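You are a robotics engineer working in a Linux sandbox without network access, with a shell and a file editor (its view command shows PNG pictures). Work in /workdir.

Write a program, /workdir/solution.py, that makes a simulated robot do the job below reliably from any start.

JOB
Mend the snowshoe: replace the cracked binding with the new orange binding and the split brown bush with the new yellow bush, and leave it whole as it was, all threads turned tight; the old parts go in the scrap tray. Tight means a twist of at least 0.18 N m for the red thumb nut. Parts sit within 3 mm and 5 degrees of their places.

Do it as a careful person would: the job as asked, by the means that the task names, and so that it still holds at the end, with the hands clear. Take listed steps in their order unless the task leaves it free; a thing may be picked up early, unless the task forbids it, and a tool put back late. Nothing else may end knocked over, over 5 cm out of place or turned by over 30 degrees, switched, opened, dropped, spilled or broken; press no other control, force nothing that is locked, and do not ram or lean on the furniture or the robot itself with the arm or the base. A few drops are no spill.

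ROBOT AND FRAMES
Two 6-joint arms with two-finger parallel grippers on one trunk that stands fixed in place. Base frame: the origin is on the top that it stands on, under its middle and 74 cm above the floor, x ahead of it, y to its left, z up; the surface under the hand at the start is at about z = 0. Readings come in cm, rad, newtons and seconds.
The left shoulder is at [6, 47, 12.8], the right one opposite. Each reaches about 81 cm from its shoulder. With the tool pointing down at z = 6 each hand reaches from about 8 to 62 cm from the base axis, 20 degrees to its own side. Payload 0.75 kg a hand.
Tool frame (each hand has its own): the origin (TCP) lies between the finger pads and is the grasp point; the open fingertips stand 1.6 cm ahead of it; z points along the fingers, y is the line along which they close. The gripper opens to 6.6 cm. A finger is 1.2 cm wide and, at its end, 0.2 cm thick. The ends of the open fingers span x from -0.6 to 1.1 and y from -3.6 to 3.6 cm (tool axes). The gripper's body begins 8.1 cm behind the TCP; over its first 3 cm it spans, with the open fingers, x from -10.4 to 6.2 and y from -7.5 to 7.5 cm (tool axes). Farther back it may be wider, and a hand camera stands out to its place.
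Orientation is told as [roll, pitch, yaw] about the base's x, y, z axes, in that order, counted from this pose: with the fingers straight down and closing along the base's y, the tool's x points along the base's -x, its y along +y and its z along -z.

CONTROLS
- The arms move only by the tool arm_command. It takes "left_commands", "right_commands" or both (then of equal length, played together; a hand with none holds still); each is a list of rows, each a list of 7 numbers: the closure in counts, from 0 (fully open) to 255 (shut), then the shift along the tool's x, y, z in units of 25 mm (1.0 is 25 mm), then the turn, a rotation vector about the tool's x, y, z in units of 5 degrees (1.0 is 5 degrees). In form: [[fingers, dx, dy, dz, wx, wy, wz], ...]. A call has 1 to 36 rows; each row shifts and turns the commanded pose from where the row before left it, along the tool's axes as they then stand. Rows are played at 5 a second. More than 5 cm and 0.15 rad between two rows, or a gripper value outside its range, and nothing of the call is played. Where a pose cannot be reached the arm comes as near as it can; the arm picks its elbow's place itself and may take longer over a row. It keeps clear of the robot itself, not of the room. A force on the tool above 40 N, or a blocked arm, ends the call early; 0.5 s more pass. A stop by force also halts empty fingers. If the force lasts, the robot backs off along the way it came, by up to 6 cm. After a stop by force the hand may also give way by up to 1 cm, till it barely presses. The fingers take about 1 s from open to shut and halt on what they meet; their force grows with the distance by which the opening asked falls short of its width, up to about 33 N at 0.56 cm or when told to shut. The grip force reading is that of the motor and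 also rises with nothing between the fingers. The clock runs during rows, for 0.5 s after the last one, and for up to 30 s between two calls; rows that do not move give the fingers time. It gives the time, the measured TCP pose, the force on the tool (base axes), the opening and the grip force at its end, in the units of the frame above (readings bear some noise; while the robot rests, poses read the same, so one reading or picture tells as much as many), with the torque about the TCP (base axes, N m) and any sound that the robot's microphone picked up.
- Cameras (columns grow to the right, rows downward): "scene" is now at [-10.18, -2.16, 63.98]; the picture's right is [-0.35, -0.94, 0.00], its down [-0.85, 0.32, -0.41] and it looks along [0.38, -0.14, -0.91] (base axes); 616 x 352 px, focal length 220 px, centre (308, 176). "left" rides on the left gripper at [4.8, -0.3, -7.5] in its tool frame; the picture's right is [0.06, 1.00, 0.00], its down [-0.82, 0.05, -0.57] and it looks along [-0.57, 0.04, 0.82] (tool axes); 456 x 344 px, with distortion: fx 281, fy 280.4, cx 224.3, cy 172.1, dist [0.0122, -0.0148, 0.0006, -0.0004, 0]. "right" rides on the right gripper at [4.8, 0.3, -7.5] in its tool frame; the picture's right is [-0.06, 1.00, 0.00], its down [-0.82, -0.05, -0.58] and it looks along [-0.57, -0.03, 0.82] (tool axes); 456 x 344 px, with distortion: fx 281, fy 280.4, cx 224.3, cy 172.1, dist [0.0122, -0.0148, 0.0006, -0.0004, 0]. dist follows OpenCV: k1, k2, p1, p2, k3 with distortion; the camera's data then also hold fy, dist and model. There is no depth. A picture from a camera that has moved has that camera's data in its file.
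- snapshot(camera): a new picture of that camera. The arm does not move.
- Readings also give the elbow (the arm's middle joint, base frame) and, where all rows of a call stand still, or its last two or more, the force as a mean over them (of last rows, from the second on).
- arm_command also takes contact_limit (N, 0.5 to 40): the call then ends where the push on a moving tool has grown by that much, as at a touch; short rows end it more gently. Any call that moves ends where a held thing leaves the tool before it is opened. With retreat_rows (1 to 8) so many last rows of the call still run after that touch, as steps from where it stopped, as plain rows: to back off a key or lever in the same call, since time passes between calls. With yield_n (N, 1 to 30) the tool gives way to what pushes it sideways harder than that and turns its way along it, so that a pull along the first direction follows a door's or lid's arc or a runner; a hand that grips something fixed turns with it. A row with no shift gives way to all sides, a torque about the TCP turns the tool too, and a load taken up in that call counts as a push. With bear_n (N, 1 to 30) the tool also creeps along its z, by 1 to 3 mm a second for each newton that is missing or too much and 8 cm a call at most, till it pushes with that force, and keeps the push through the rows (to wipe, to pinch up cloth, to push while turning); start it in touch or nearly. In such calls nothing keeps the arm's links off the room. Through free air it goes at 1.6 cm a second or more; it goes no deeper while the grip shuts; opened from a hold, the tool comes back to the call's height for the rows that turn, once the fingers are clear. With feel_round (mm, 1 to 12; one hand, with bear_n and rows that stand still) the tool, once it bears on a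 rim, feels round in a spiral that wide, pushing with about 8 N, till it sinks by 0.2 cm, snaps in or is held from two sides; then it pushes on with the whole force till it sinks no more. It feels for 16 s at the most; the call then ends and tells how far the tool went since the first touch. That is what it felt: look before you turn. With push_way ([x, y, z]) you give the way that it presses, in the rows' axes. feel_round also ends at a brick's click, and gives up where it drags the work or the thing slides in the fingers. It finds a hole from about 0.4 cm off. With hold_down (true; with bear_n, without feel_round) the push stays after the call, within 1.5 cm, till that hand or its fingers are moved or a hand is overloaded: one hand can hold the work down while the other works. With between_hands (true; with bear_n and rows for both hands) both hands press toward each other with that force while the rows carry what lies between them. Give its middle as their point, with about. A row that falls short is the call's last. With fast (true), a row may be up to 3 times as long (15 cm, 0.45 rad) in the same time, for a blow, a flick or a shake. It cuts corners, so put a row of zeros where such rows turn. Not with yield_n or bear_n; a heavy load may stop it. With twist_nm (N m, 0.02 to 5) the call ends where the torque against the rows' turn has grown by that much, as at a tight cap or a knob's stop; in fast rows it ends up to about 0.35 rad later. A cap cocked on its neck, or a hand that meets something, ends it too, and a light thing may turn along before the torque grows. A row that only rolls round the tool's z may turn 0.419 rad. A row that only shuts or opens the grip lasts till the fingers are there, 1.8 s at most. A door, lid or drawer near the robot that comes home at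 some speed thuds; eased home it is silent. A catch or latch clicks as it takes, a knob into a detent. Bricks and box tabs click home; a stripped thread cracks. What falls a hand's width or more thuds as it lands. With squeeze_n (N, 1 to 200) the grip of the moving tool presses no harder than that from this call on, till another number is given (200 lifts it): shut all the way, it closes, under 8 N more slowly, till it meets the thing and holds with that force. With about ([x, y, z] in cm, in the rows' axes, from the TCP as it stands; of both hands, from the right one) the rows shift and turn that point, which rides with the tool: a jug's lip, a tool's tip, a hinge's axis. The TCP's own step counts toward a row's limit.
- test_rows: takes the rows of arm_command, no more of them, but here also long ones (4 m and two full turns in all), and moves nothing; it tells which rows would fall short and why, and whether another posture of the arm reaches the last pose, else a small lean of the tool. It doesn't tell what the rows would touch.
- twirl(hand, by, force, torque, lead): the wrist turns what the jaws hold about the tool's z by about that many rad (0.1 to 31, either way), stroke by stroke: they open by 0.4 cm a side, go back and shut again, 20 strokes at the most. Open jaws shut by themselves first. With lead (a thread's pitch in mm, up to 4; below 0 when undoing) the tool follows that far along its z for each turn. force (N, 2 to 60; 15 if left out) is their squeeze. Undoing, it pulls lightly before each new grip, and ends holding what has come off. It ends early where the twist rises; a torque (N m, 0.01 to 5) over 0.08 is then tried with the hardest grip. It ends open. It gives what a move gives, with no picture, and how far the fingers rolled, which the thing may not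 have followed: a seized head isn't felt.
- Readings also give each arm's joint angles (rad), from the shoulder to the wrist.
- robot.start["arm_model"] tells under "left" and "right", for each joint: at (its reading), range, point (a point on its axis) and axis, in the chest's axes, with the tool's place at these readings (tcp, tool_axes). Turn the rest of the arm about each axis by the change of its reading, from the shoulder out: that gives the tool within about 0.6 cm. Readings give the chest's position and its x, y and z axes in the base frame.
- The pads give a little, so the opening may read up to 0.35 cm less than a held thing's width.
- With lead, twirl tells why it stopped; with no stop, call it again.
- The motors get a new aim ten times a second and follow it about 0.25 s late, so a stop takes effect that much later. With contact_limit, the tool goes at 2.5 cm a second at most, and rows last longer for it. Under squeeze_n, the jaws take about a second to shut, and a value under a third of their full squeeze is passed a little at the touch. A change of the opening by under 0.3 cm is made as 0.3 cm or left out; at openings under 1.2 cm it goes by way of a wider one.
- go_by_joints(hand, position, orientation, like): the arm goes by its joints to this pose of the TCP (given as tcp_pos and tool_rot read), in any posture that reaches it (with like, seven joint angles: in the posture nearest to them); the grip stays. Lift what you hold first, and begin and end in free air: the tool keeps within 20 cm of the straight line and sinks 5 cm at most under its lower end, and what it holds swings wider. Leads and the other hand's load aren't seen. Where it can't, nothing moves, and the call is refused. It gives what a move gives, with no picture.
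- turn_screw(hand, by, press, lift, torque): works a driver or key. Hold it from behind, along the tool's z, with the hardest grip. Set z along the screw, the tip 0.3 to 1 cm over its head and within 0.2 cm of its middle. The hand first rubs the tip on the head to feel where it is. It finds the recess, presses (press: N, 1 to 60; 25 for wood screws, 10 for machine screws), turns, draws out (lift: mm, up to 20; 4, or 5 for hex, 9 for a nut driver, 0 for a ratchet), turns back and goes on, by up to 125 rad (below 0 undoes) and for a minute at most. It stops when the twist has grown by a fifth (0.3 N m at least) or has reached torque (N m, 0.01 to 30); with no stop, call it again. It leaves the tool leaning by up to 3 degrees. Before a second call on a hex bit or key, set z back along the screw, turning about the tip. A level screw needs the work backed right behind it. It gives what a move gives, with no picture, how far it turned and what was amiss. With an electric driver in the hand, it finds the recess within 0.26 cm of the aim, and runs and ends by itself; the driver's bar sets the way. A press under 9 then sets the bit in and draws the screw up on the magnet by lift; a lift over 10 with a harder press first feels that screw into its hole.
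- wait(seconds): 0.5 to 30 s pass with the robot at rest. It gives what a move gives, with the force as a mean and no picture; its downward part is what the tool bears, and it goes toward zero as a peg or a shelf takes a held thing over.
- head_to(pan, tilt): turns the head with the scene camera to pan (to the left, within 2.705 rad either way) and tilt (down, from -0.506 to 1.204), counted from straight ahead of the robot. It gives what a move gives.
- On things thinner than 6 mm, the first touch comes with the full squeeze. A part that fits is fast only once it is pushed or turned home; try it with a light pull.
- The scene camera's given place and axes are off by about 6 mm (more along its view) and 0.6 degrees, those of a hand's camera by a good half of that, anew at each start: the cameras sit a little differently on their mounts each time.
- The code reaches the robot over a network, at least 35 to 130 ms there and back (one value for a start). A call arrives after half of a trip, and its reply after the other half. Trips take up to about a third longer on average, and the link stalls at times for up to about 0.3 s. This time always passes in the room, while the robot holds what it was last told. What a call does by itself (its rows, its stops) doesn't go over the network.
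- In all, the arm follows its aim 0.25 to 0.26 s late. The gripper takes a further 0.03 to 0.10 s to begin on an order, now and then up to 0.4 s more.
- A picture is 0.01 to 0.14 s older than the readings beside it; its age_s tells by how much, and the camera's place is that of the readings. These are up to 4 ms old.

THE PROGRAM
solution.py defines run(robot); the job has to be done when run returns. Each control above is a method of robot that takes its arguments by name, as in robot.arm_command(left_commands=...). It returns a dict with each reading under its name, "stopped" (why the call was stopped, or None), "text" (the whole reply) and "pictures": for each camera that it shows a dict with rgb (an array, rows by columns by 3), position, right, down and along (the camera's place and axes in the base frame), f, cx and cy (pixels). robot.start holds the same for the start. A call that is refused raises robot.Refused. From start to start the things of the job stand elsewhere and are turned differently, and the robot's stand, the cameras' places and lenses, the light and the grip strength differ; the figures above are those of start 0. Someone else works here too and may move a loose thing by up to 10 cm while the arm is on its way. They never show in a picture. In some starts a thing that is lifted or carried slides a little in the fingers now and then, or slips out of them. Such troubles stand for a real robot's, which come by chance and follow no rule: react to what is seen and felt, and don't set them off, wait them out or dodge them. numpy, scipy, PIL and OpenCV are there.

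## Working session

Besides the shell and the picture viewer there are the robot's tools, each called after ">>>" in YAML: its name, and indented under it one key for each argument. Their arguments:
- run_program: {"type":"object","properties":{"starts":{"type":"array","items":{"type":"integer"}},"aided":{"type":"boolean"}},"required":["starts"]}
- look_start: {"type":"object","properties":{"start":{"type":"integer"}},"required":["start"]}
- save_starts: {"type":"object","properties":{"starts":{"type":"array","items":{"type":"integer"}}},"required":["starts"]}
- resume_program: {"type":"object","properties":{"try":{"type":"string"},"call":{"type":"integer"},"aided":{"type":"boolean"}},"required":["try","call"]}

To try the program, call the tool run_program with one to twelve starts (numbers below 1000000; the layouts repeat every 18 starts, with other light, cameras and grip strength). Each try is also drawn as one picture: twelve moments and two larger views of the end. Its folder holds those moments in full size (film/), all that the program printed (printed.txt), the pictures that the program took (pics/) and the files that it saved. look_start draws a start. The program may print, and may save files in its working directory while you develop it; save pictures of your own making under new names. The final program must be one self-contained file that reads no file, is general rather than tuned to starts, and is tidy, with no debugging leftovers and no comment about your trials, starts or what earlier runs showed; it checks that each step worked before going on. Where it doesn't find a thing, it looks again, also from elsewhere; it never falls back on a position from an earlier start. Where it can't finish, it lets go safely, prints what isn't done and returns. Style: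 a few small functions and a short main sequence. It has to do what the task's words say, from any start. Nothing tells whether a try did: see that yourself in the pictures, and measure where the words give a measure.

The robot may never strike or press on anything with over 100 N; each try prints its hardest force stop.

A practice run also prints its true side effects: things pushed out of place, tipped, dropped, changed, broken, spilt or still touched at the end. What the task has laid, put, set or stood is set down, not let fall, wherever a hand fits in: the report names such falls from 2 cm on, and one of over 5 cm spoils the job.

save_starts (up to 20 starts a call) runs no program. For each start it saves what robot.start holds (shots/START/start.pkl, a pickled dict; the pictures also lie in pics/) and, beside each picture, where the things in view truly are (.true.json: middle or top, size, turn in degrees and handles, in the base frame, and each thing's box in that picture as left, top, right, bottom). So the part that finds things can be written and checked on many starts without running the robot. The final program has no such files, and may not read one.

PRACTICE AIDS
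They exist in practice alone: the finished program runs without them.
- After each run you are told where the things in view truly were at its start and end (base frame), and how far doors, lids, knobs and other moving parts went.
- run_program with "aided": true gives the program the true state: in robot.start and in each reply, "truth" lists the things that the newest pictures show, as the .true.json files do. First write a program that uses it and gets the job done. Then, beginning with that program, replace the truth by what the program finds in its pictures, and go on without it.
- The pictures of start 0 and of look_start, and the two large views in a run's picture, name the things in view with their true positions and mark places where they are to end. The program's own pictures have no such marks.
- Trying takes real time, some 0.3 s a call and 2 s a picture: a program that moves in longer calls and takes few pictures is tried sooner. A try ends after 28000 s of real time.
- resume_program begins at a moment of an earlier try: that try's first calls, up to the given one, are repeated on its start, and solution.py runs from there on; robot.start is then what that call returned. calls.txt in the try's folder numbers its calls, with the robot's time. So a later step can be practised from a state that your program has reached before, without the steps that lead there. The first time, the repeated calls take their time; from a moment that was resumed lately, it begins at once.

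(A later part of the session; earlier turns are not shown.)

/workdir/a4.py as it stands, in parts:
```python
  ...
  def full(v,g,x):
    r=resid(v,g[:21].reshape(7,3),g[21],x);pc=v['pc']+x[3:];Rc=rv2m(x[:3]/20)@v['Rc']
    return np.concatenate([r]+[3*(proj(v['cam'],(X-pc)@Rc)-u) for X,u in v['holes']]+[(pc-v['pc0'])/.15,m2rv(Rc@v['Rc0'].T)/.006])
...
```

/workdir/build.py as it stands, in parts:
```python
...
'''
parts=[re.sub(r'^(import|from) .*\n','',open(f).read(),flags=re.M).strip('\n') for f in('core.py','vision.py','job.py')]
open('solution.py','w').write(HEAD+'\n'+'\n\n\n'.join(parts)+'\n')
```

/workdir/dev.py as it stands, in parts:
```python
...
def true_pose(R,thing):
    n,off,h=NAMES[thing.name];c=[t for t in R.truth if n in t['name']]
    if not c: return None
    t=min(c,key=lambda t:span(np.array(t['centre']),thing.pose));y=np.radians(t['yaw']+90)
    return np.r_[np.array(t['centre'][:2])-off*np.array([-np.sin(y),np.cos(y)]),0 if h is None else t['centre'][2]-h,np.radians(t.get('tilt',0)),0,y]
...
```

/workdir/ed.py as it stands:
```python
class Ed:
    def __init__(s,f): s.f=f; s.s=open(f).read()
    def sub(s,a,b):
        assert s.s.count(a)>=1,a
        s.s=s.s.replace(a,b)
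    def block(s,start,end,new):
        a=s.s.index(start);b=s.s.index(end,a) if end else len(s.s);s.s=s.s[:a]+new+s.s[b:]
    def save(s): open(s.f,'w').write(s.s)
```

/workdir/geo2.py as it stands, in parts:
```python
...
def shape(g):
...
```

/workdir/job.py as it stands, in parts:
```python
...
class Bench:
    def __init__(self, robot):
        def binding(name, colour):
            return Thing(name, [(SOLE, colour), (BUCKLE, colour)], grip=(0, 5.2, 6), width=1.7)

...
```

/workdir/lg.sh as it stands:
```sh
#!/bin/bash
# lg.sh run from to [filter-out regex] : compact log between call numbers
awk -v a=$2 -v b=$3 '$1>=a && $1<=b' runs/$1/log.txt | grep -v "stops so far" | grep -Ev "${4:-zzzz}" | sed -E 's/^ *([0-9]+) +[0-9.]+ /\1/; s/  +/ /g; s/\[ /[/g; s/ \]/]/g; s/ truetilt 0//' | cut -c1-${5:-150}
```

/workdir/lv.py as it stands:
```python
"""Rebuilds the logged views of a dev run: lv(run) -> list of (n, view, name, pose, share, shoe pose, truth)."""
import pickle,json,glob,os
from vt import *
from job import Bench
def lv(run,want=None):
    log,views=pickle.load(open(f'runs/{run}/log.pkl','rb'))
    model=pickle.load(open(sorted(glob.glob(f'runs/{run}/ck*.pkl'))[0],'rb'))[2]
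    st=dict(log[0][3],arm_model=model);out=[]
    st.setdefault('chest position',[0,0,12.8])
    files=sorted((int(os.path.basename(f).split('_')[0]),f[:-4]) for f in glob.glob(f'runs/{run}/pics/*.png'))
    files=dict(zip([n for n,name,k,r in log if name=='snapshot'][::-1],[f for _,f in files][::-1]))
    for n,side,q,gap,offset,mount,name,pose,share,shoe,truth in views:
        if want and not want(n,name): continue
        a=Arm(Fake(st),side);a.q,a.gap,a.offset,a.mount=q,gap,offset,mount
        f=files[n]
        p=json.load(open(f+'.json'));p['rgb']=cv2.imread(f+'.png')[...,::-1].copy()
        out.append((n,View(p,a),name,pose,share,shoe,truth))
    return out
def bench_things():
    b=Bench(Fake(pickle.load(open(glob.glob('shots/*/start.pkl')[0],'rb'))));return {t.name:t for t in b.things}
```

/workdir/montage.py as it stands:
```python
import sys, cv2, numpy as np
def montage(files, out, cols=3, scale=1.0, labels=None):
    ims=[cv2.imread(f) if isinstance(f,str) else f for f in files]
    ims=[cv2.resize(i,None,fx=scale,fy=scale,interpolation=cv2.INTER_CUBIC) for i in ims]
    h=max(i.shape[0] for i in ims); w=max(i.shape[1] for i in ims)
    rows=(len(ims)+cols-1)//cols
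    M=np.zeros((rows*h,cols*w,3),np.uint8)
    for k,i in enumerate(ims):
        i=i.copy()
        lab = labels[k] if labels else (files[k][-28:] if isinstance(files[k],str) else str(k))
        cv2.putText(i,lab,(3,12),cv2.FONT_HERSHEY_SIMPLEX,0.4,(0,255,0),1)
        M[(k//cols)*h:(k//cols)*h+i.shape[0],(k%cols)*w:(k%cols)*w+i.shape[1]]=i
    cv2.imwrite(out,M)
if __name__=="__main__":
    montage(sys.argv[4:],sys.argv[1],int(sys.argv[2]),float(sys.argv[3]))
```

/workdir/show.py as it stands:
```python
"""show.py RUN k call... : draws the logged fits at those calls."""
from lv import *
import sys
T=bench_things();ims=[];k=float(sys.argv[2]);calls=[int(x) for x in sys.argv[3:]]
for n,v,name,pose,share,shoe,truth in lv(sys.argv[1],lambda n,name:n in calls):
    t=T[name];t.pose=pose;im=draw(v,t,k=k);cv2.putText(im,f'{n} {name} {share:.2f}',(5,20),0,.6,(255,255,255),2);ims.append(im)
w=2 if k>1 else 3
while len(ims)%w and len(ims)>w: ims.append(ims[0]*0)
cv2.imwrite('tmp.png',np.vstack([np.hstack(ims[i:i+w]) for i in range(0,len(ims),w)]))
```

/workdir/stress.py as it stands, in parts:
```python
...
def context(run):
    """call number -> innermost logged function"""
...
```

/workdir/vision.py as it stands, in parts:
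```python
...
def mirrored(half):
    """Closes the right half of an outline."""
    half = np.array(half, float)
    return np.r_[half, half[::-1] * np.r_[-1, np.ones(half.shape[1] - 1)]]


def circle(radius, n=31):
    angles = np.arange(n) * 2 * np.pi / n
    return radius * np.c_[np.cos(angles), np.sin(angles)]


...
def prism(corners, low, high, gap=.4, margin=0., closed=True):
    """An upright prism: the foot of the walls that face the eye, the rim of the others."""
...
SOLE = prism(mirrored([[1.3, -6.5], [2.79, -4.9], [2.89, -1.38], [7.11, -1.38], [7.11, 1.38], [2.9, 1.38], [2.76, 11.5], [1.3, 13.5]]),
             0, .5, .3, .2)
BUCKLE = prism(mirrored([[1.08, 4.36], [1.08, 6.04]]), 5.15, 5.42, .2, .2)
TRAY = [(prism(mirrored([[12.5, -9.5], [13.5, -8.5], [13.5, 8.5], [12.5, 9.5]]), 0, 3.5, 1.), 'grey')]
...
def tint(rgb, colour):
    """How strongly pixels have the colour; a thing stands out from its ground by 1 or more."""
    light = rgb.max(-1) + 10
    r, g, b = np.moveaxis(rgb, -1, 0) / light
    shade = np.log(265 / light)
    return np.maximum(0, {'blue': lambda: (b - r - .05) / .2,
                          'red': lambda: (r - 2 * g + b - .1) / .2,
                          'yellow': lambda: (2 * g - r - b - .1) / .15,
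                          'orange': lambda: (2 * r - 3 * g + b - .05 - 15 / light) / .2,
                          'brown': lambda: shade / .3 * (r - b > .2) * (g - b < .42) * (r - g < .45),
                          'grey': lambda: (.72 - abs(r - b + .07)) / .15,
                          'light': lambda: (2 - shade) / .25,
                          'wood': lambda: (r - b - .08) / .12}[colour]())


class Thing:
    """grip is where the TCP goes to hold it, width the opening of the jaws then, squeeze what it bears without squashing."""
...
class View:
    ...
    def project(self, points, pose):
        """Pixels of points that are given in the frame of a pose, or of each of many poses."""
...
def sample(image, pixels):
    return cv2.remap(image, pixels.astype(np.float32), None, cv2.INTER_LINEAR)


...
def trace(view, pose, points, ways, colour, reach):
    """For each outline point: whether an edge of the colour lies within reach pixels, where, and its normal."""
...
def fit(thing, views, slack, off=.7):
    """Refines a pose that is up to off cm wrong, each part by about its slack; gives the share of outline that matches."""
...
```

```bash
cd /workdir && time python3 stress.py 031 "orange" && grep -n "fit orange" runs/031_start121/log.txt | cut -c1-140
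```

```text
                                         none      blue      warm      green     pink      dark      bright    haze     
orange binding find r lo         22 0.62 0.52/0.5  0.50/0.3  0.50/0.5  0.50/0.5  0.50/0.3  0.50/0.5  0.42/1.1  0.49/0.5  121 65
orange binding grasp l hi         1 0.25 0.25/0.9  0.23/1.2  0.27/0.5  0.26/1.1  0.27/0.5  0.25/1.3  0.26/1.2  0.25/1.3  115 661
orange binding grasp r lo        10 0.34 0.29/0.5  0.30/0.4  0.30/0.4  0.29/0.3  0.28/0.4  0.27/0.5  0.21/0.5  0.27/0.9  142 307
orange binding mount r hi        10 0.38 0.22/0.2  0.22/0.2  0.15/0.3  0.21/0.2  0.20/0.1  0.22/0.1  0.09/0.9  0.23/0.1  121 361
orange binding slip_on r hi      20 0.28 0.14/1.3  0.10/2.9  0.11/2.9  0.11/3.3  0.13/3.0  0.14/3.3  0.06/3.6  0.12/3.6  121 343
112:  65  129.0    fit orange binding 0.61 [ 57.45 -45.02  -0.22] [ 0.  0. 94.] err [-0.4 -3.6 -2.2] truetilt 0
372: 331  625.1        fit orange binding 0.65 [ 57.41 -45.04  -0.19] [ 0.  0. 94.] err [-0.8 -3.8 -1.9] truetilt 0
375: 335  631.9      fit orange binding 0.36 [ 57.35 -45.02  -0.28] [ 0.   0.  93.9] err [-1.4 -3.6 -2.8] truetilt 0
383: 343  646.2      fit orange binding 0.19 [ 37.63 -15.43   5.82] [-0.  -0.2  0.2] err [ 1.3 -7.3 -1.8] truetilt 0
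389: 349  655.6      fit orange binding 0.22 [ 37.62 -14.83   4.54] [-1.9 -0.2  0.6] err [ 0.6 -4.3 -0.6] truetilt 2
391: 351  657.3      fit orange binding 0.24 [ 37.45 -15.04   5.64] [-0.9  0.2  0.1] err [ 0.5 -3.4 -0.6] truetilt 0
395: 355  663.7      fit orange binding 0.22 [ 37.6  -15.07   3.81] [0.  0.3 0.1] err [ 0.4 -2.7 -1.9] truetilt 1
399: 361  671.4    fit orange binding 0.23 [ 37.61 -15.27   1.9 ] [0.2 0.1 0.6] err [ 0.5 -4.7 -1. ] truetilt 0
real	0m12.877s
user	0m22.799s
sys	0m0.336s
```

```bash
cd /workdir && cat > oc.py <<'E'
from lv import *
import sys
T=bench_things()
np.set_printoptions(precision=2,suppress=True,linewidth=200)
for d in sorted(glob.glob('runs/031*')):
    run=d[5:]
    V=[x for x in lv(run,lambda n,name:name=='orange binding') if x[3][2]>1.2]
    if not V: continue
    n,v,name,pose,share,shoe,truth=V[-1]
    def col(pts): 
        p=v.project(np.array(pts,float),pose)[None]
        c=sample(v.rgb,p)[0];f=sample(v.free,p)[0]>.9
        return np.median(c[f],0) if f.any() else np.zeros(3)
    top=col([[x,y,.5] for x in(-4.5,-4,4,4.5) for y in(-.7,0,.7)])
    wall=col([[x,1.38,.25] for x in(-6,-5,-4,4,5,6)]+[[x,-1.38,.25] for x in(-6,-5,-4,4,5,6)][:0])
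    wall2=col([[x,-1.38,.25] for x in(-6,-5,-4,4,5,6)])
    wood=col([[x,y,-2] for x in(-13,-12,12,13) for y in(-3,0,3)])
    f=lambda c:f'{np.round(c).astype(int)} {tint(c,"orange"):.1f}'
    print(run,n,'top',f(top),'wall',f(wall),f(wall2),'wood',f(wood))
E
python3 oc.py; python3 show.py 031_start121 2 343 361
```

```text
031_start112 286 top [0 0 0] 0.0 wall [141  70  31] 2.6 [151  83  39] 2.1 wood [119  93  59] 0.0
031_start113 327 top [191  94  39] 2.9 wall [159  81  36] 2.6 [0 0 0] 0.0 wood [151 121  75] 0.0
031_start114 329 top [0 0 0] 0.0 wall [169  88  47] 2.7 [186 109  59] 2.0 wood [174 140  88] 0.0
031_start115 661 top [0 0 0] 0.0 wall [91 66 44] 0.3 [0 0 0] 0.0 wood [171 137  86] 0.0
031_start121 361 top [0 0 0] 0.0 wall [232 123  57] 2.6 [0 0 0] 0.0 wood [176 141  87] 0.0
031_start124 324 top [221 112  53] 2.9 wall [192  99  48] 2.7 [0 0 0] 0.0 wood [176 141  89] 0.0
031_start127 339 top [255 144  80] 2.4 wall [187  96  41] 2.6 [224 134  72] 2.0 wood [175 139  84] 0.0
031_start132 329 top [0 0 0] 0.0 wall [158  78  35] 2.8 [0 0 0] 0.0 wood [152 122  75] 0.0
031_start142 324 top [0 0 0] 0.0 wall [190  99  48] 2.7 [0 0 0] 0.0 wood [174 138  83] 0.0
031_start149 333 top [0 0 0] 0.0 wall [149  77  39] 2.6 [0 0 0] 0.0 wood [142 114  71] 0.0
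```

View /workdir/tmp.png

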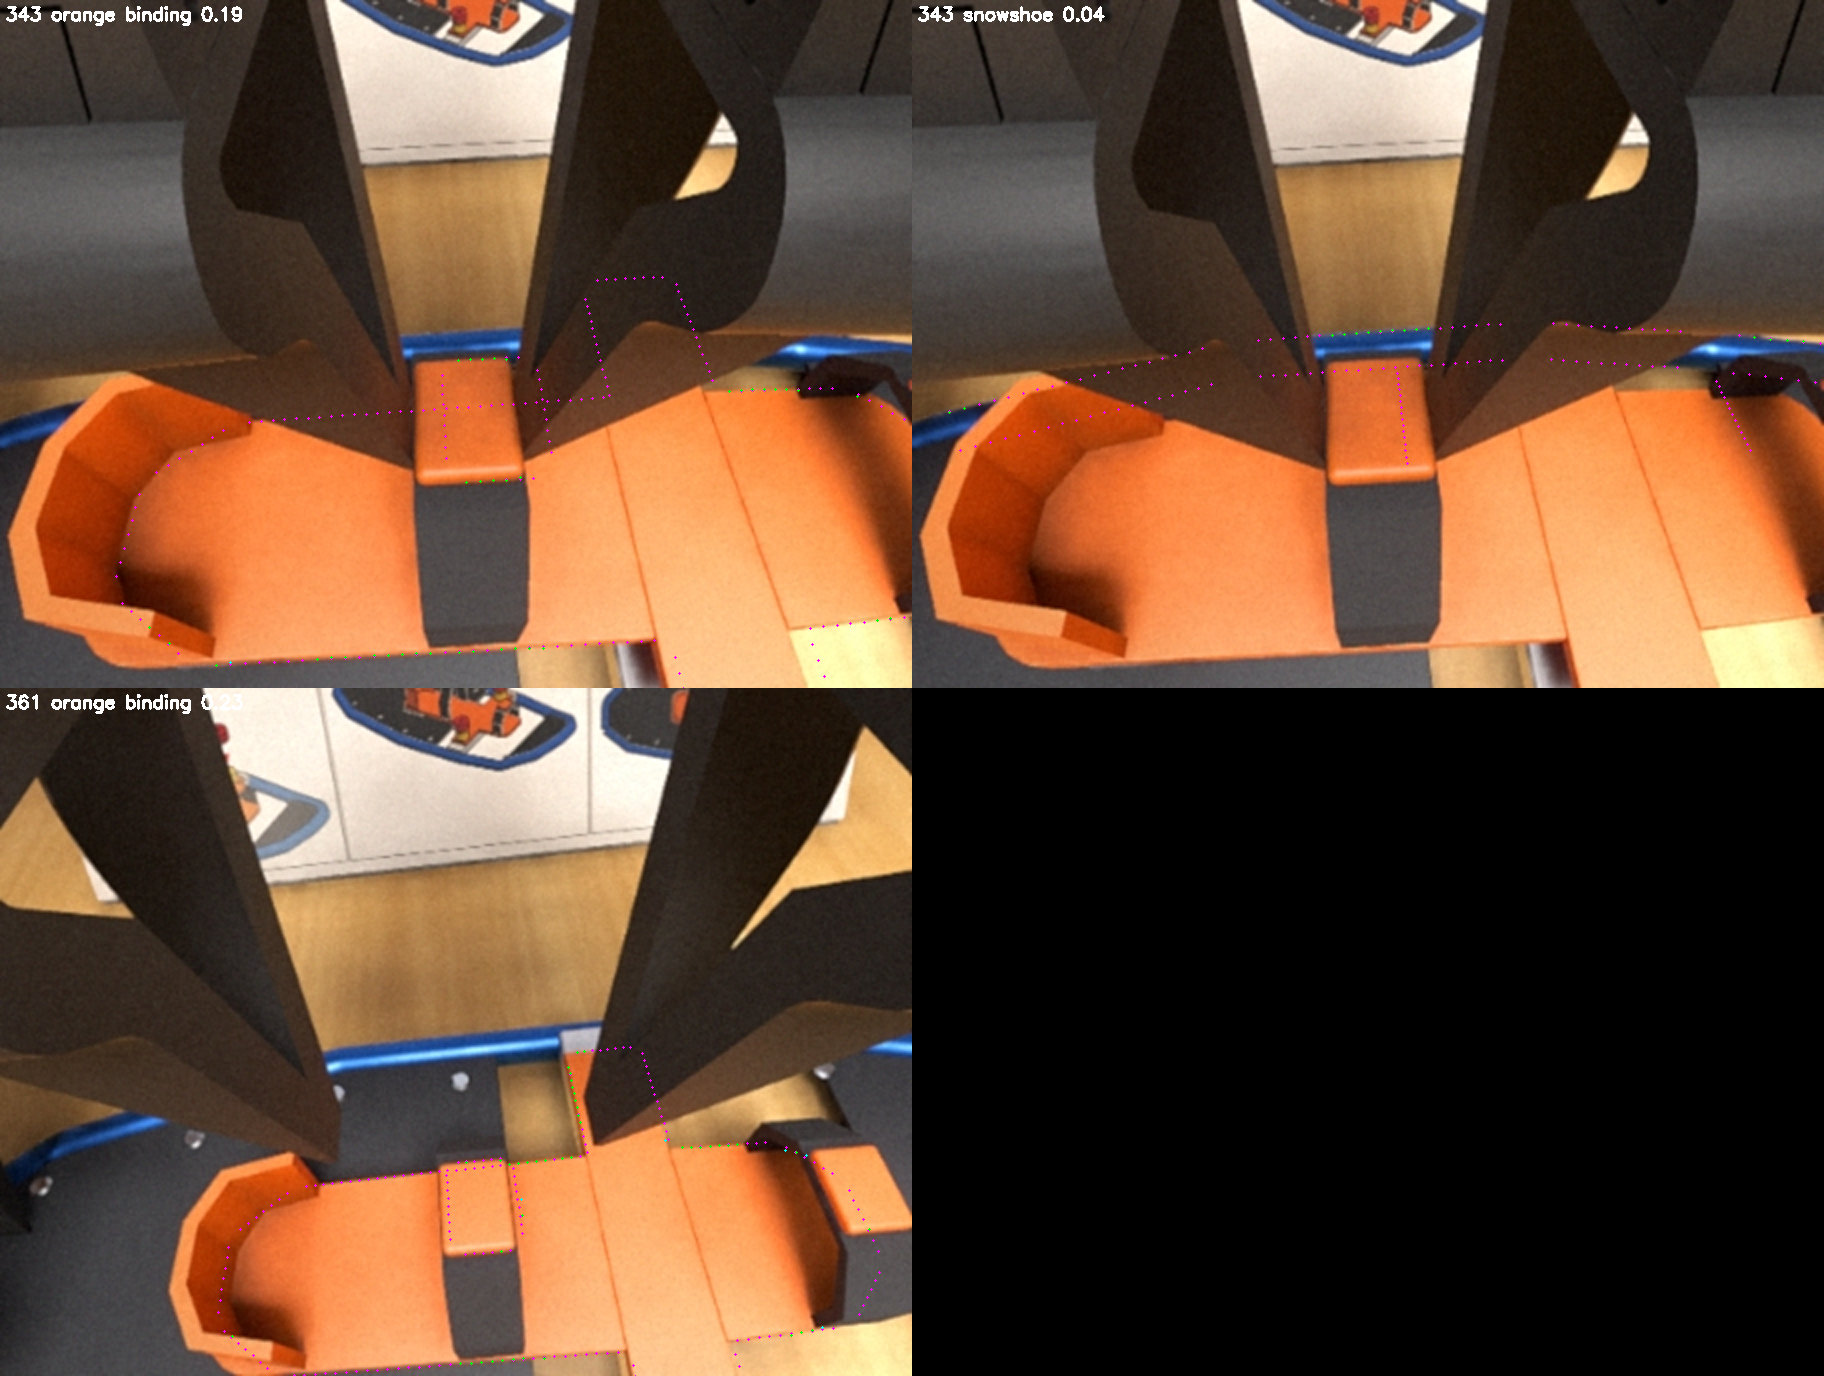

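```bash
cd /workdir && cat vt.py | head -50; cat > cup.py <<'E'
from lv import *
T=bench_things();ims=[]
for run in ['031_start113','031_start124','031_start132','031_start149']:
    V=lv(run,lambda n,name:name=='orange binding')
    for n,v,name,pose,share,shoe,truth in (V[1],V[-1]):
        # rectify at the rim's height
        g=np.mgrid[-4:4:.025,7:15:.025].T
        H=3.5
        pts=np.c_[g.reshape(-1,2),np.full(g.size//2,H)]
        px=v.project(pts,pose).reshape(g.shape)
        im=np.clip(sample(v.rgb,px),0,255).astype(np.uint8)[...,::-1].copy()
        for i in range(0,320,40):
            for j in range(0,320,40): cv2.circle(im,(i,j),1,(0,255,0),-1)
        ims.append(im)
cv2.imwrite('tmp.png',np.vstack([np.hstack(ims[0::2]),np.hstack(ims[1::2])]))
E
python3 cup.py
```

```text
import pickle,glob,time
from vision import *
from devtools import things
from montage import montage
class Fake:
    def __init__(s,st):s.start=st
def load(run,arm_model=None):
    log=pickle.load(open(f'runs/{run}/log.pkl','rb'));st=log[0][2]
    if arm_model:st=dict(arm_model,**st)
    A={h:Arm(Fake(st),h) for h in('left','right')};V=[];T={}
    for n,k,r in log:
        if n!='snapshot' and 'left_tcp_pos' in r:
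            for a in A.values():a.read(r)
        now={}
        for t in things(r.get('truth',[])):
            if 'centre' in t:T.setdefault(t['name'],t);now.setdefault(t['name'],[]).append(t)
        if n=='snapshot':
            v=View(r['pictures'][k['camera']],A.get(k['camera']));v.truth=now;V.append(v)
    return A,V,T
def tpose(t,off=0,z=0):
    y=np.radians(t['yaw']+90);return np.r_[np.array(t['centre'][:2])-off*np.array([-np.sin(y),np.cos(y)]),z,0,0,y]
def draw(view,*ths,k=1,reach=2):
    im=cv2.resize(view.picture['rgb'][...,::-1],None,fx=k,fy=k,interpolation=cv2.INTER_CUBIC).copy()
    for t in ths:
        for u in view.project(np.concatenate([o[0] for o in t.outlines(view)]),t.pose):cv2.circle(im,tuple(np.int32((u+.5)*k)),0 if k<2 else 1,(255,0,255),-1)
        f=edges(t,view,reach);m=misfit(view,f,t.pose)
        for u,e in zip(f[1],m):cv2.circle(im,tuple(np.int32((u+.5)*k)),1,(0,255,0) if abs(e)<1 else (255,255,0),-1)
    return cv2.rotate(im,cv2.ROTATE_180) if view.arm else im
R17=[f'017_start{s}' for s in(2,3,6,8,10,11,12,14,16)]
np.set_printoptions(precision=2,suppress=True,linewidth=220)
```

View /workdir/tmp.png

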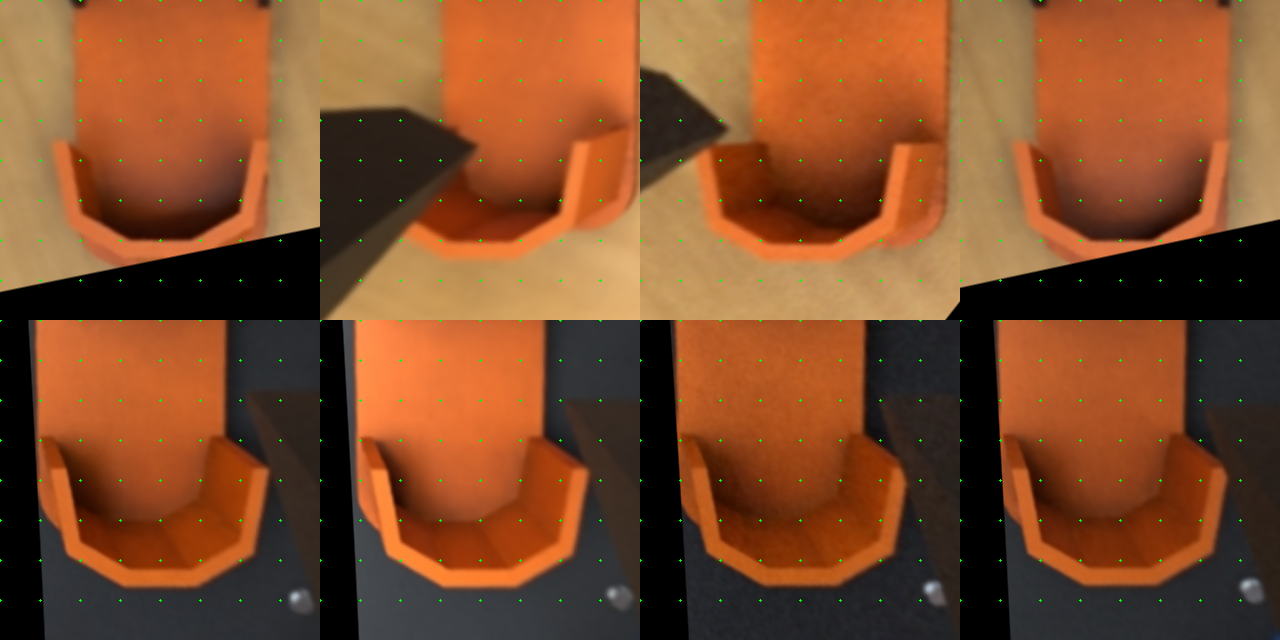

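```bash
cd /workdir && cat > cup2.py <<'E'
from lv import *
from scipy.optimize import least_squares
V=[]
for d in sorted(glob.glob('runs/031*')):
    if '121' in d or '115' in d: continue
    V+=lv(d[5:],lambda n,name:name=='orange binding')
g=np.array([2.65,10.6,2.3,12.7,.95,13.55,3.55])
def model(g):
    c=mirrored(g[:6].reshape(3,2));f=np.linspace(.15,.85,5)
    P=np.concatenate([a+np.outer(f,b-a) for a,b in zip(c,c[1:])]);W=np.repeat([(b-a)/np.linalg.norm(b-a) for a,b in zip(c,c[1:])],5,0)
    return np.c_[P,np.full(25,g[6])],np.c_[W,np.zeros(25)]
for reach in (6,4,3):
    P,W=model(g);F=[trace(x[1],x[3],P,W,'orange',reach) for x in V]
    def res(h): 
        P,_=model(h);return np.r_[np.concatenate([((x[1].project(P,x[3])-px)*out).sum(1)[ok] for x,(ok,px,out) in zip(V,F)]),50*(h[1]-10.6)]
    g=least_squares(res,g,loss='soft_l1').x;r=res(g);print(g,len(r),np.median(abs(r)))
E
python3 cup2.py
```

```text
[ 2.61 10.6   2.41 12.7   0.94 13.56  3.48] 722 1.2183422483985056
[ 2.72 10.6   2.38 12.72  0.92 13.56  3.48] 695 1.0249750725515654
[ 2.72 10.6   2.38 12.73  0.93 13.56  3.48] 691 1.0093870284229662
```

```bash
cd /workdir && python3 - <<'E'
from ed import Ed
e=Ed('vision.py')
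e.sub("BUCKLE = prism(","HEEL_CUP = prism(mirrored([[2.72, 10.6], [2.38, 12.73], [.93, 13.56]]), 3.48, 3.48, .35, .25, closed=False)\nBUCKLE = prism(")
e.save()
e=Ed('job.py')
e.sub("[(SOLE, colour), (BUCKLE, colour)]","[(part, colour) for part in (SOLE, HEEL_CUP, BUCKLE)]")
e.save()
E
cat > cup3.py <<'E'
from lv import *
from stress import context
import dev
T=bench_things();new=T['orange binding'];old=Thing(new.name,[new.shape[0],new.shape[2]])
class R: pass
out={}
for d in sorted(glob.glob('runs/031*'))+['runs/030_start136']:
    run=d[5:];C=context(run)
    for n,v,name,pose,share,shoe,truth in lv(run,lambda n,name:name=='orange binding'):
        if C[n] not in('slip_on','mount'): continue
        R.truth=truth;new.pose=pose;tp=dev.true_pose(R,new);T['snowshoe'].pose=shoe;ts=dev.true_pose(R,T['snowshoe'])
        if tp is None or ts is None or tp[3]>.02: continue
        row=[]
        for t in(old,new):
            t.pose=pose.copy()
            if '121' in run: t.pose[:2]=(tp+shoe-ts)[:2]
            s=fit(t,[v],[.2,.2,.15,.02,.02,.03] if C[n]=='slip_on' else [.3,.3,.3,0,0,.03])
            e=(t.pose-tp)-(shoe-ts);row+=[s,10*e[0],10*e[1],10*e[2],58*e[5]]
        out.setdefault(C[n],[]).append(row)
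for k,a in out.items():
    a=np.array(a);print(k,len(a));print(a.mean(0));print(a.std(0));print(a.min(0))
E
python3 cup3.py
```

```text
Traceback (most recent call last):
  File "/workdir/cup3.py", line 9, in <module>
    for n,v,name,pose,share,shoe,truth in lv(run,lambda n,name:name=='orange binding'):
                                          ~~^^^^^^^^^^^^^^^^^^^^^^^^^^^^^^^^^^^^^^^^^^
  File "/workdir/lv.py", line 7, in lv
    model=pickle.load(open(sorted(glob.glob(f'runs/{run}/ck*.pkl'))[0],'rb'))[2]
                           ~~~~~~~~~~~~~~~~~~~~~~~~~~~~~~~~~~~~~~~~^^^
IndexError: list index out of range
```

```bash
cd /workdir && sed -i "s/+\['runs\/030_start136'\]//" cup3.py && python3 cup3.py; python3 stress.py 031 "binding"
```

```text
slip_on 20
[ 0.27  0.47 -0.23 -1.39  0.02  0.28  0.48 -0.03 -1.39  0.03]
[0.04 0.58 1.17 0.48 0.42 0.04 0.56 0.74 0.5  0.42]
[ 0.15 -0.89 -4.21 -2.63 -1.05  0.19 -0.9  -1.21 -2.53 -1.06]
mount 10
[ 0.37  0.85 -1.44 -2.26 -0.01  0.4   0.69 -1.1  -1.69  0.  ]
[0.07 0.76 0.89 0.69 0.34 0.07 0.73 0.96 0.64 0.34]
[ 0.21 -0.81 -3.15 -3.52 -0.61  0.25 -0.87 -2.89 -2.98 -0.6 ]
                                         none      blue      warm      green     pink      dark      bright    haze     
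cracked binding find l lo        10 0.46 0.42/1.6  0.43/1.3  0.41/1.8  0.42/0.7  0.41/1.9  0.43/0.8  0.27/0.8  0.43/0.8  121 304
cracked binding grasp l hi        3 0.15 0.15/1.5  0.15/1.5  0.15/1.5  0.15/1.5  0.15/1.5  0.14/1.8  0.15/1.4  0.15/1.5  115 54
cracked binding grasp l lo        9 0.31 0.20/1.4  0.21/1.3  0.21/1.4  0.21/1.4  0.20/1.4  0.20/1.4  0.21/1.4  0.20/1.3  124 279
cracked binding grasp r hi        9 0.17 0.15/1.9  0.15/1.9  0.15/1.9  0.15/1.9  0.15/1.9  0.14/1.9  0.15/1.9  0.15/1.9  132 263
orange binding find r lo         22 0.60 0.51/1.3  0.52/1.3  0.50/0.9  0.52/1.2  0.51/1.2  0.50/1.2  0.39/0.8  0.48/1.3  121 65
orange binding grasp l hi         1 0.29 0.29/1.4  0.28/1.5  0.29/1.4  0.29/1.4  0.29/1.4  0.29/1.5  0.28/1.5  0.30/1.5  115 661
orange binding grasp r lo        10 0.34 0.26/1.3  0.29/1.2  0.28/1.3  0.27/1.4  0.26/1.3  0.28/1.3  0.21/1.5  0.28/1.2  142 307
orange binding mount r hi        10 0.41 0.23/0.8  0.24/0.7  0.19/0.7  0.23/0.7  0.23/0.7  0.25/0.7  0.07/4.4  0.28/0.7  121 361
orange binding slip_on r hi      20 0.30 0.15/1.2  0.12/0.5  0.14/0.6  0.13/0.4  0.16/1.3  0.13/0.7  0.08/5.8  0.13/1.1  121 343
```

```bash
cd /workdir && cat > oc2.py <<'E'
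from lv import *
ims=[]
for n,v,name,pose,share,shoe,truth in lv('031_start121',lambda n,name:name=='orange binding' and n in(65,343,361)):
    t=tint(v.rgb,'orange');im=cv2.applyColorMap(np.uint8(np.clip(t/3,0,1)*255),cv2.COLORMAP_JET)
    ims.append(np.vstack([cv2.rotate(x,cv2.ROTATE_180) for x in(np.uint8(np.clip(v.rgb,0,255))[...,::-1],im)]))
    raw=v.picture['rgb'];print(n,(v.rgb.mean((0,1))/raw.mean((0,1))))
    if n==343:
        for u in [(700,600),(300,640),(850,660),(560,670),(440,250),(30,560),(470,420)]:
            p=(343-u[1]//2,455-u[0]//2);print(u,raw[p],v.rgb[p],t[p])
cv2.imwrite('tmp.png',np.hstack(ims))
E
python3 oc2.py
```

```text
65 [1.   1.05 1.09]
343 [1.   1.07 1.08]
(700, 600) [253 191 126] [253.42 205.81 137.82] 0.0
(300, 640) [254 164 106] [254.11 177.52 116.27] 1.2067448
(850, 660) [255 250 176] [254.55 267.33 189.87] 0.0
(560, 670) [234 185 124] [233.94 198.42 134.22] 0.0
(440, 250) [165 117  68] [164.96 127.04  74.8 ] 0.0
(30, 560) [242 140  71] [242.33 151.41  77.28] 1.5872432
(470, 420) [235 112  49] [235.22 121.23  53.49] 2.7110868
361 [1.   1.05 1.06]
```

View /workdir/tmp.png

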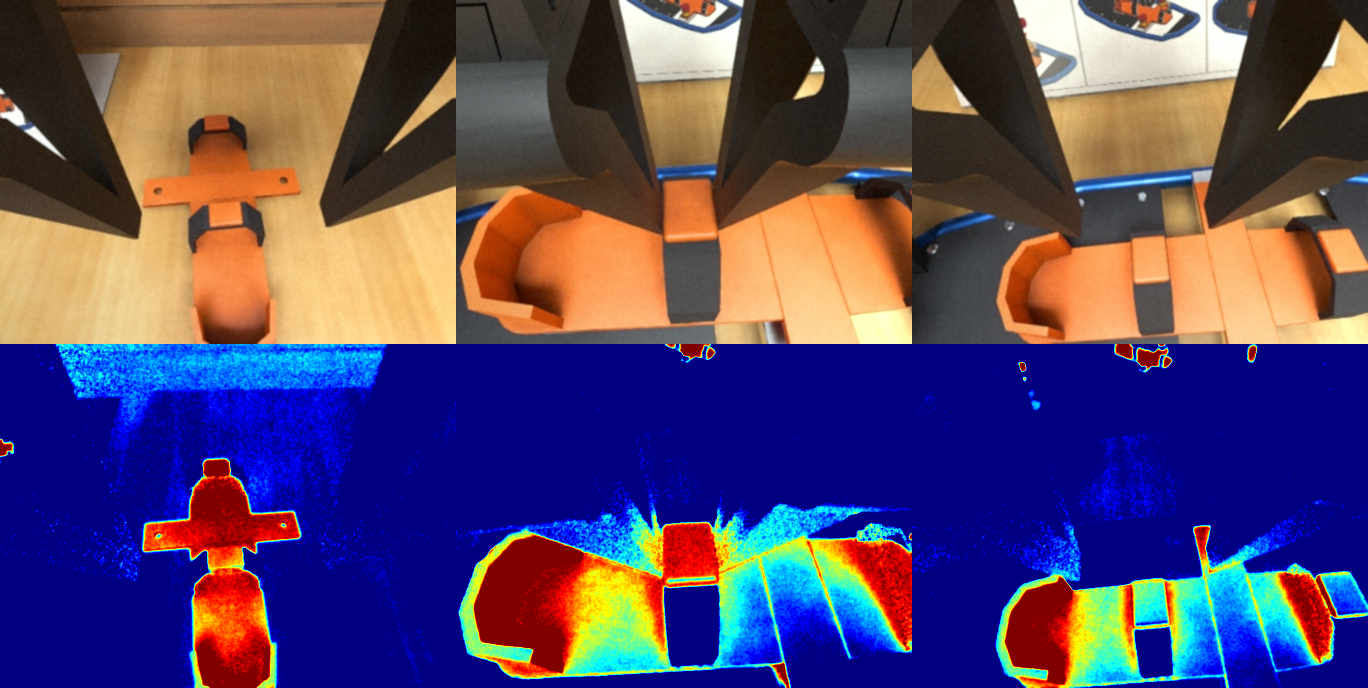

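```bash
cd /workdir && python3 - <<'E'
from ed import Ed
e=Ed('vision.py')
e.sub("(2 * r - 3 * g + b - .05 - 15 / light) / .2,","(2 * r - 3 * g + b - .05 - 15 / light) / .2 + 1.2 * glare,")
e.sub("    shade = np.log(265 / light)\n","    shade, glare = np.log(265 / light), np.clip((rgb[..., 0] - 240) / 10, 0, 1)\n")
e.save()
E
python3 cup3.py; python3 stress.py 031 "orange"; cat st.py; time python3 st.py | tail -15
```

```text
slip_on 20
[ 0.27  0.49 -0.14 -1.41  0.03  0.28  0.49 -0.03 -1.39  0.03]
[0.04 0.55 0.84 0.48 0.41 0.04 0.55 0.74 0.49 0.42]
[ 0.17 -0.84 -1.94 -2.63 -1.06  0.22 -0.84 -1.23 -2.53 -1.05]
mount 10
[ 0.38  0.9  -1.45 -2.37  0.    0.41  0.72 -1.09 -1.72  0.01]
[0.06 0.66 0.9  0.57 0.33 0.07 0.68 0.94 0.62 0.33]
[ 0.27 -0.3  -3.15 -3.52 -0.6   0.28 -0.63 -2.89 -2.98 -0.58]
                                         none      blue      warm      green     pink      dark      bright    haze     
orange binding find r lo         22 0.60 0.51/1.3  0.52/1.3  0.50/1.5  0.52/1.2  0.51/1.4  0.50/1.2  0.52/0.9  0.48/1.3  132 39
orange binding grasp l hi         1 0.29 0.29/1.4  0.28/1.5  0.28/1.4  0.29/1.4  0.29/1.4  0.29/1.5  0.32/1.5  0.30/1.5  115 661
orange binding grasp r lo        10 0.34 0.26/1.3  0.29/1.2  0.28/1.3  0.27/1.4  0.26/1.3  0.28/1.3  0.27/1.5  0.28/1.2  132 311
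orange binding mount r hi        10 0.41 0.28/0.8  0.24/0.7  0.31/0.7  0.22/0.7  0.30/0.7  0.25/0.7  0.13/2.9  0.33/0.7  121 361
orange binding slip_on r hi      20 0.30 0.17/1.2  0.12/0.5  0.19/1.2  0.16/3.9  0.17/0.9  0.13/0.7  0.12/4.2  0.15/0.7  121 343
from lv import *
import sys
rows=[];crops=[]
for s in [*range(18),*range(100,160)]:
    st=pickle.load(open(f'shots/{s}/start.pkl','rb'));T={t['name']:t for t in json.load(open(f'shots/{s}/pics/000_scene.true.json'))['things'] if 'centre' in t}
    b=Bench(Fake(st));v=View(st['pictures']['scene']);o=[]
    for th,n,off,(x,y,r,sw) in((b.shoe,'blue snowshoe',4.6,(35,0,25,.5)),(b.tray,'scrap tray',0,(35,25,30,1.6)),(b.binding,'orange binding',3.5,(25,-25,35,np.pi)),(b.new_bush,'new yellow bush',0,(25,-25,35,0))):
        th.pose=np.array([x,y,0,0,0,0.]);sc=search(th,v,r,sw)
        if n not in T or 'box' not in T[n]: o.append(f'{n[:4]} hidden {sc:.2f}');continue
        e=span(th.pose,tpose(T[n],off)) if 0 else np.linalg.norm((th.pose-tpose(T[n],off))[:2])
        o.append(f'{n[:4]} {sc:.2f} {e:4.1f}'+('*' if e>2.5 else ' '))
        if n.startswith('new'):
            l,t,r_,b_=T[n]['box'];cx,cy=(l+r_)//2,(t+b_)//2
            c=cv2.resize(st['pictures']['scene']['rgb'][cy-14:cy+14,cx-14:cx+14,::-1],(112,112),interpolation=cv2.INTER_CUBIC);cv2.putText(c,f'{s} {sc:.2f}'+('*' if e>2.5 else ''),(2,12),0,.42,(255,0,0),1);crops.append(c)
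    if '*' in ''.join(o) or min(float(x.split()[-2 if 'hidden' not in x else -1]) for x in o)<.65: print(s,' | '.join(o))
while len(crops)%11: crops.append(crops[0]*0)
cv2.imwrite('tmp.png',np.vstack([np.hstack(crops[i:i+11]) for i in range(0,len(crops),11)]))
0 blue 0.95  1.3  | scra 1.00  3.1* | oran 0.90  0.6  | new  1.00  0.4 
3 blue 0.87  1.6  | scra 0.61  3.5* | oran 0.91  1.2  | new  1.00  1.3 
5 blue 0.95  2.5* | scra 1.00  3.7* | oran 0.84  2.2  | new  1.00  2.6*
15 blue 0.89  1.0  | scra 1.00  1.3  | oran 0.91  1.2  | new  0.49 41.1*
17 blue 0.85  1.3  | scra 0.64 21.6* | oran 0.94  1.5  | new  1.00  1.4 
111 blue 0.97  1.7  | scra 0.96  2.8* | oran 0.90  1.1  | new  1.00  1.2 
114 blue 0.96  2.2  | scra 0.93  1.5  | oran 0.88  2.7* | new  1.00  1.6 
115 blue 0.74  0.6  | scra 0.76  1.8  | oran 0.87  0.6  | new  0.65 33.5*
121 blue 0.91  0.7  | scra 0.69  0.1  | oran 0.93  1.2  | new  0.49 19.1*
131 blue 0.83  1.3  | scra 0.78  1.1  | oran 0.88  1.4  | new  0.56 47.0*
134 blue 0.73  1.2  | scra 0.99  0.9  | oran 0.97  2.8* | new  1.00  1.0 
137 blue 0.86  2.2  | scra 0.89  1.7  | oran 0.90  2.6* | new  1.00  1.8 
138 blue 0.68  0.5  | scra 0.68 23.9* | oran 0.86  0.9  | new  1.00  0.1 
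139 blue 0.91  1.3  | scra 0.70 23.3* | oran 0.90  1.5  | new  1.00  0.5 
real	1m48.168s
user	1m43.288s
sys	0m7.922s
```

```bash
cd /workdir; for f in core vision job; do cp $f.py ${f}_v4.py; done; grep -n "raised\|=====" runs/031_start111/log.txt | head -20; ./lg.sh 031_start111 100 135
```

```text
1:   0    0.0  ===== 0 get_bearings
75:  39   98.3  ===== 1 take_off_nuts
215: 196  386.5    raised Missed('the nut is not between the fingers')
228: 208  407.1    raised Missed('the nut is not between the fingers')
240: 219  425.6    raised Missed('the nut is not between the fingers')
252: 230  444.6    raised Missed('the nut is not between the fingers')
100 roll r [26.64 -3.21 5.88] tilt[-0.1 0.2] q5=-2.89 e=[-2 -34 3 1 -1 -8] Fz=0.5 Tz=-0.08 gap=2.48
102 roll r [26.68 -3.24 5.85] tilt[-0.3 0.3] q5=2.89 e=[1 -34 2 -4 0 9] Fz=-4.1 Tz=-0.01 gap=3.58
103 fit nut 0.84 [26.61 -3.26 4.33] [0. 0. 0.2] err [5.1 1.4 0.8]
104 shut r [26.65 -3.24 5.85] tilt[-0.3 0.3] q5=2.89 e=[0 -34 1 -4 0 6] Fz=0.1 Tz=0.01 gap=2.38
105 roll r [26.65 -3.29 5.91] tilt[-0.1 0.1] q5=-2.89 e=[0 -33 2 0 -3 -5] Fz=-0.3 Tz=-0.07 gap=2.35
107 roll r [26.63 -3.22 5.91] tilt[-0.2 0.3] q5=2.89 e=[-1 -33 2 -2 -1 7] Fz=-5.4 Tz=0.06 gap=3.66
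108 fit nut 0.87 [26.63 -3.28 4.37] [0. 0. 0.2] err [4.3 2.2 1.2]
109 shut r [26.62 -3.23 5.91] tilt[-0.2 0.2] q5=2.90 e=[-1 -34 3 -2 -2 0] Fz=0.1 Tz=-0.01 gap=2.38
110 roll r [26.62 -3.24 5.95] tilt[-0.2 0.2] q5=-2.89 e=[-1 -33 4 -2 -5 -6] Fz=-0.1 Tz=-0.02 gap=2.38
112 roll r [26.63 -3.24 5.91] tilt[-0.1 0.3] q5=2.89 e=[-1 -32 1 -1 0 6] Fz=-3.8 Tz=0.03 gap=3.58
113 fit nut 0.89 [26.61 -3.28 4.37] [0. 0. 0.2] err [5.1 2.2 1.2]
113 park nut
113 grasp right nut
113 sight_shoe right
114 mv r [26.7 -3.16 11.05] tilt[-0.1 0.3] q5=2.89 e=[0 -40 -8 -1 3 3] Fz=-8.1 Tz=0.02 gap=3.58 miss [0.6 0.8 0.5]
115 mv r [24.49 -3.1 13.04] tilt[-0.1 0.] q5=1.15 e=[2 -38 -10 -3 3 -2] Fz=-7.0 Tz=-0.03 gap=3.58 miss [-0.1 0.2 0.4]
117 fit snowshoe 0.23 [32.44 -3.31 -0.02] [0. 0. -0.2] err [4.4 0.9 -0.2]
118 mv r [26.8 -3.2 10.86] tilt[-0.1 0.2] q5=1.11 e=[-3 3 -12 1 -1 -3] Fz=-0.9 Tz=-0.02 gap=6.58 miss [-1.4 0.9 -1.4]
120 mv r [26.96 -3.32 7.72] tilt[0.2 -0.1] q5=1.11 e=[-2 3 5 -1 -3 -2] Fz=5.6 Tz=-0.03 gap=4.49 miss [0.2 -0.3 -0.6]
121 fit nut 0.98 [26.62 -3.29 4.33] [0. 0. -0.2] err [5.2 2.1 0.8]
122 mv r [26.92 -3.3 6.31] tilt[-0. -0.3] q5=1.12 e=[-2 1 7 3 -6 1] Fz=5.1 Tz=0.06 gap=4.49 miss [-0. -0.1 -0.2]
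124 shut r [26.83 -3.33 6.3] tilt[-0.2 -0.3] q5=1.12 e=[0 -18 -3 -2 -2 -2] Fz=-0.5 Tz=0.01 gap=2.48
124 set_down right [17.54 -13.15 0. 0. 0. 0.]
125 mv r [26.88 -3.41 10.96] tilt[-0.1 -0.3] q5=1.11 e=[0 -38 -12 0 5 2] Fz=-8.8 Tz=0.0 gap=2.48 miss [0.5 -0.8 -0.4]
126 mv r [17.85 -13.16 10.98] tilt[-0.2 -0.4] q5=1.22 e=[3 -30 7 2 -4 3] Fz=0.0 Tz=0.03 gap=2.48 miss [1. 0.3 -0.2]
127 mv r [17.81 -13.1 3.37] tilt[-0.1 -0.1] q5=1.21 e=[2 3 6 4 -5 -1] Fz=6.6 Tz=-0.03 gap=2.48 miss [0.6 0.9 2.]
128 mv r [17.77 -13.17 2.01] tilt[-0.1 -0.2] q5=1.22 e=[1 12 7 5 -14 0] Fz=18.8 Tz=-0.01 gap=2.46 miss [0.2 0.2 4.4]
130 unscrew nut
130 pin_shoe
130 sight_shoe right
131 mv r [17.76 -13.34 10.88] tilt[-0.2 -0.4] q5=1.22 e=[2 -29 -12 -1 4 3] Fz=-8.5 Tz=-0.04 gap=4.56 miss [-0.3 -1.6 -1.2]
132 mv r [24.47 -3.27 13.01] tilt[0. 0.] q5=1.15 e=[-2 2 -10 -2 4 0] Fz=-4.4 Tz=-0.05 gap=4.56 miss [0.3 0. 0.1]
134 fit snowshoe 0.24 [32.46 -3.3 0.02] [0. 0. -0.2] err [4.6 1. 0.2]
135 mv r [38.21 -3.19 10.88] tilt[-0.4 -0.] q5=2.89 e=[-2 -1 -6 0 1 2] Fz=-5.7 Tz=0.01 gap=6.55 miss [-0.4 1.3 -1.2]
```

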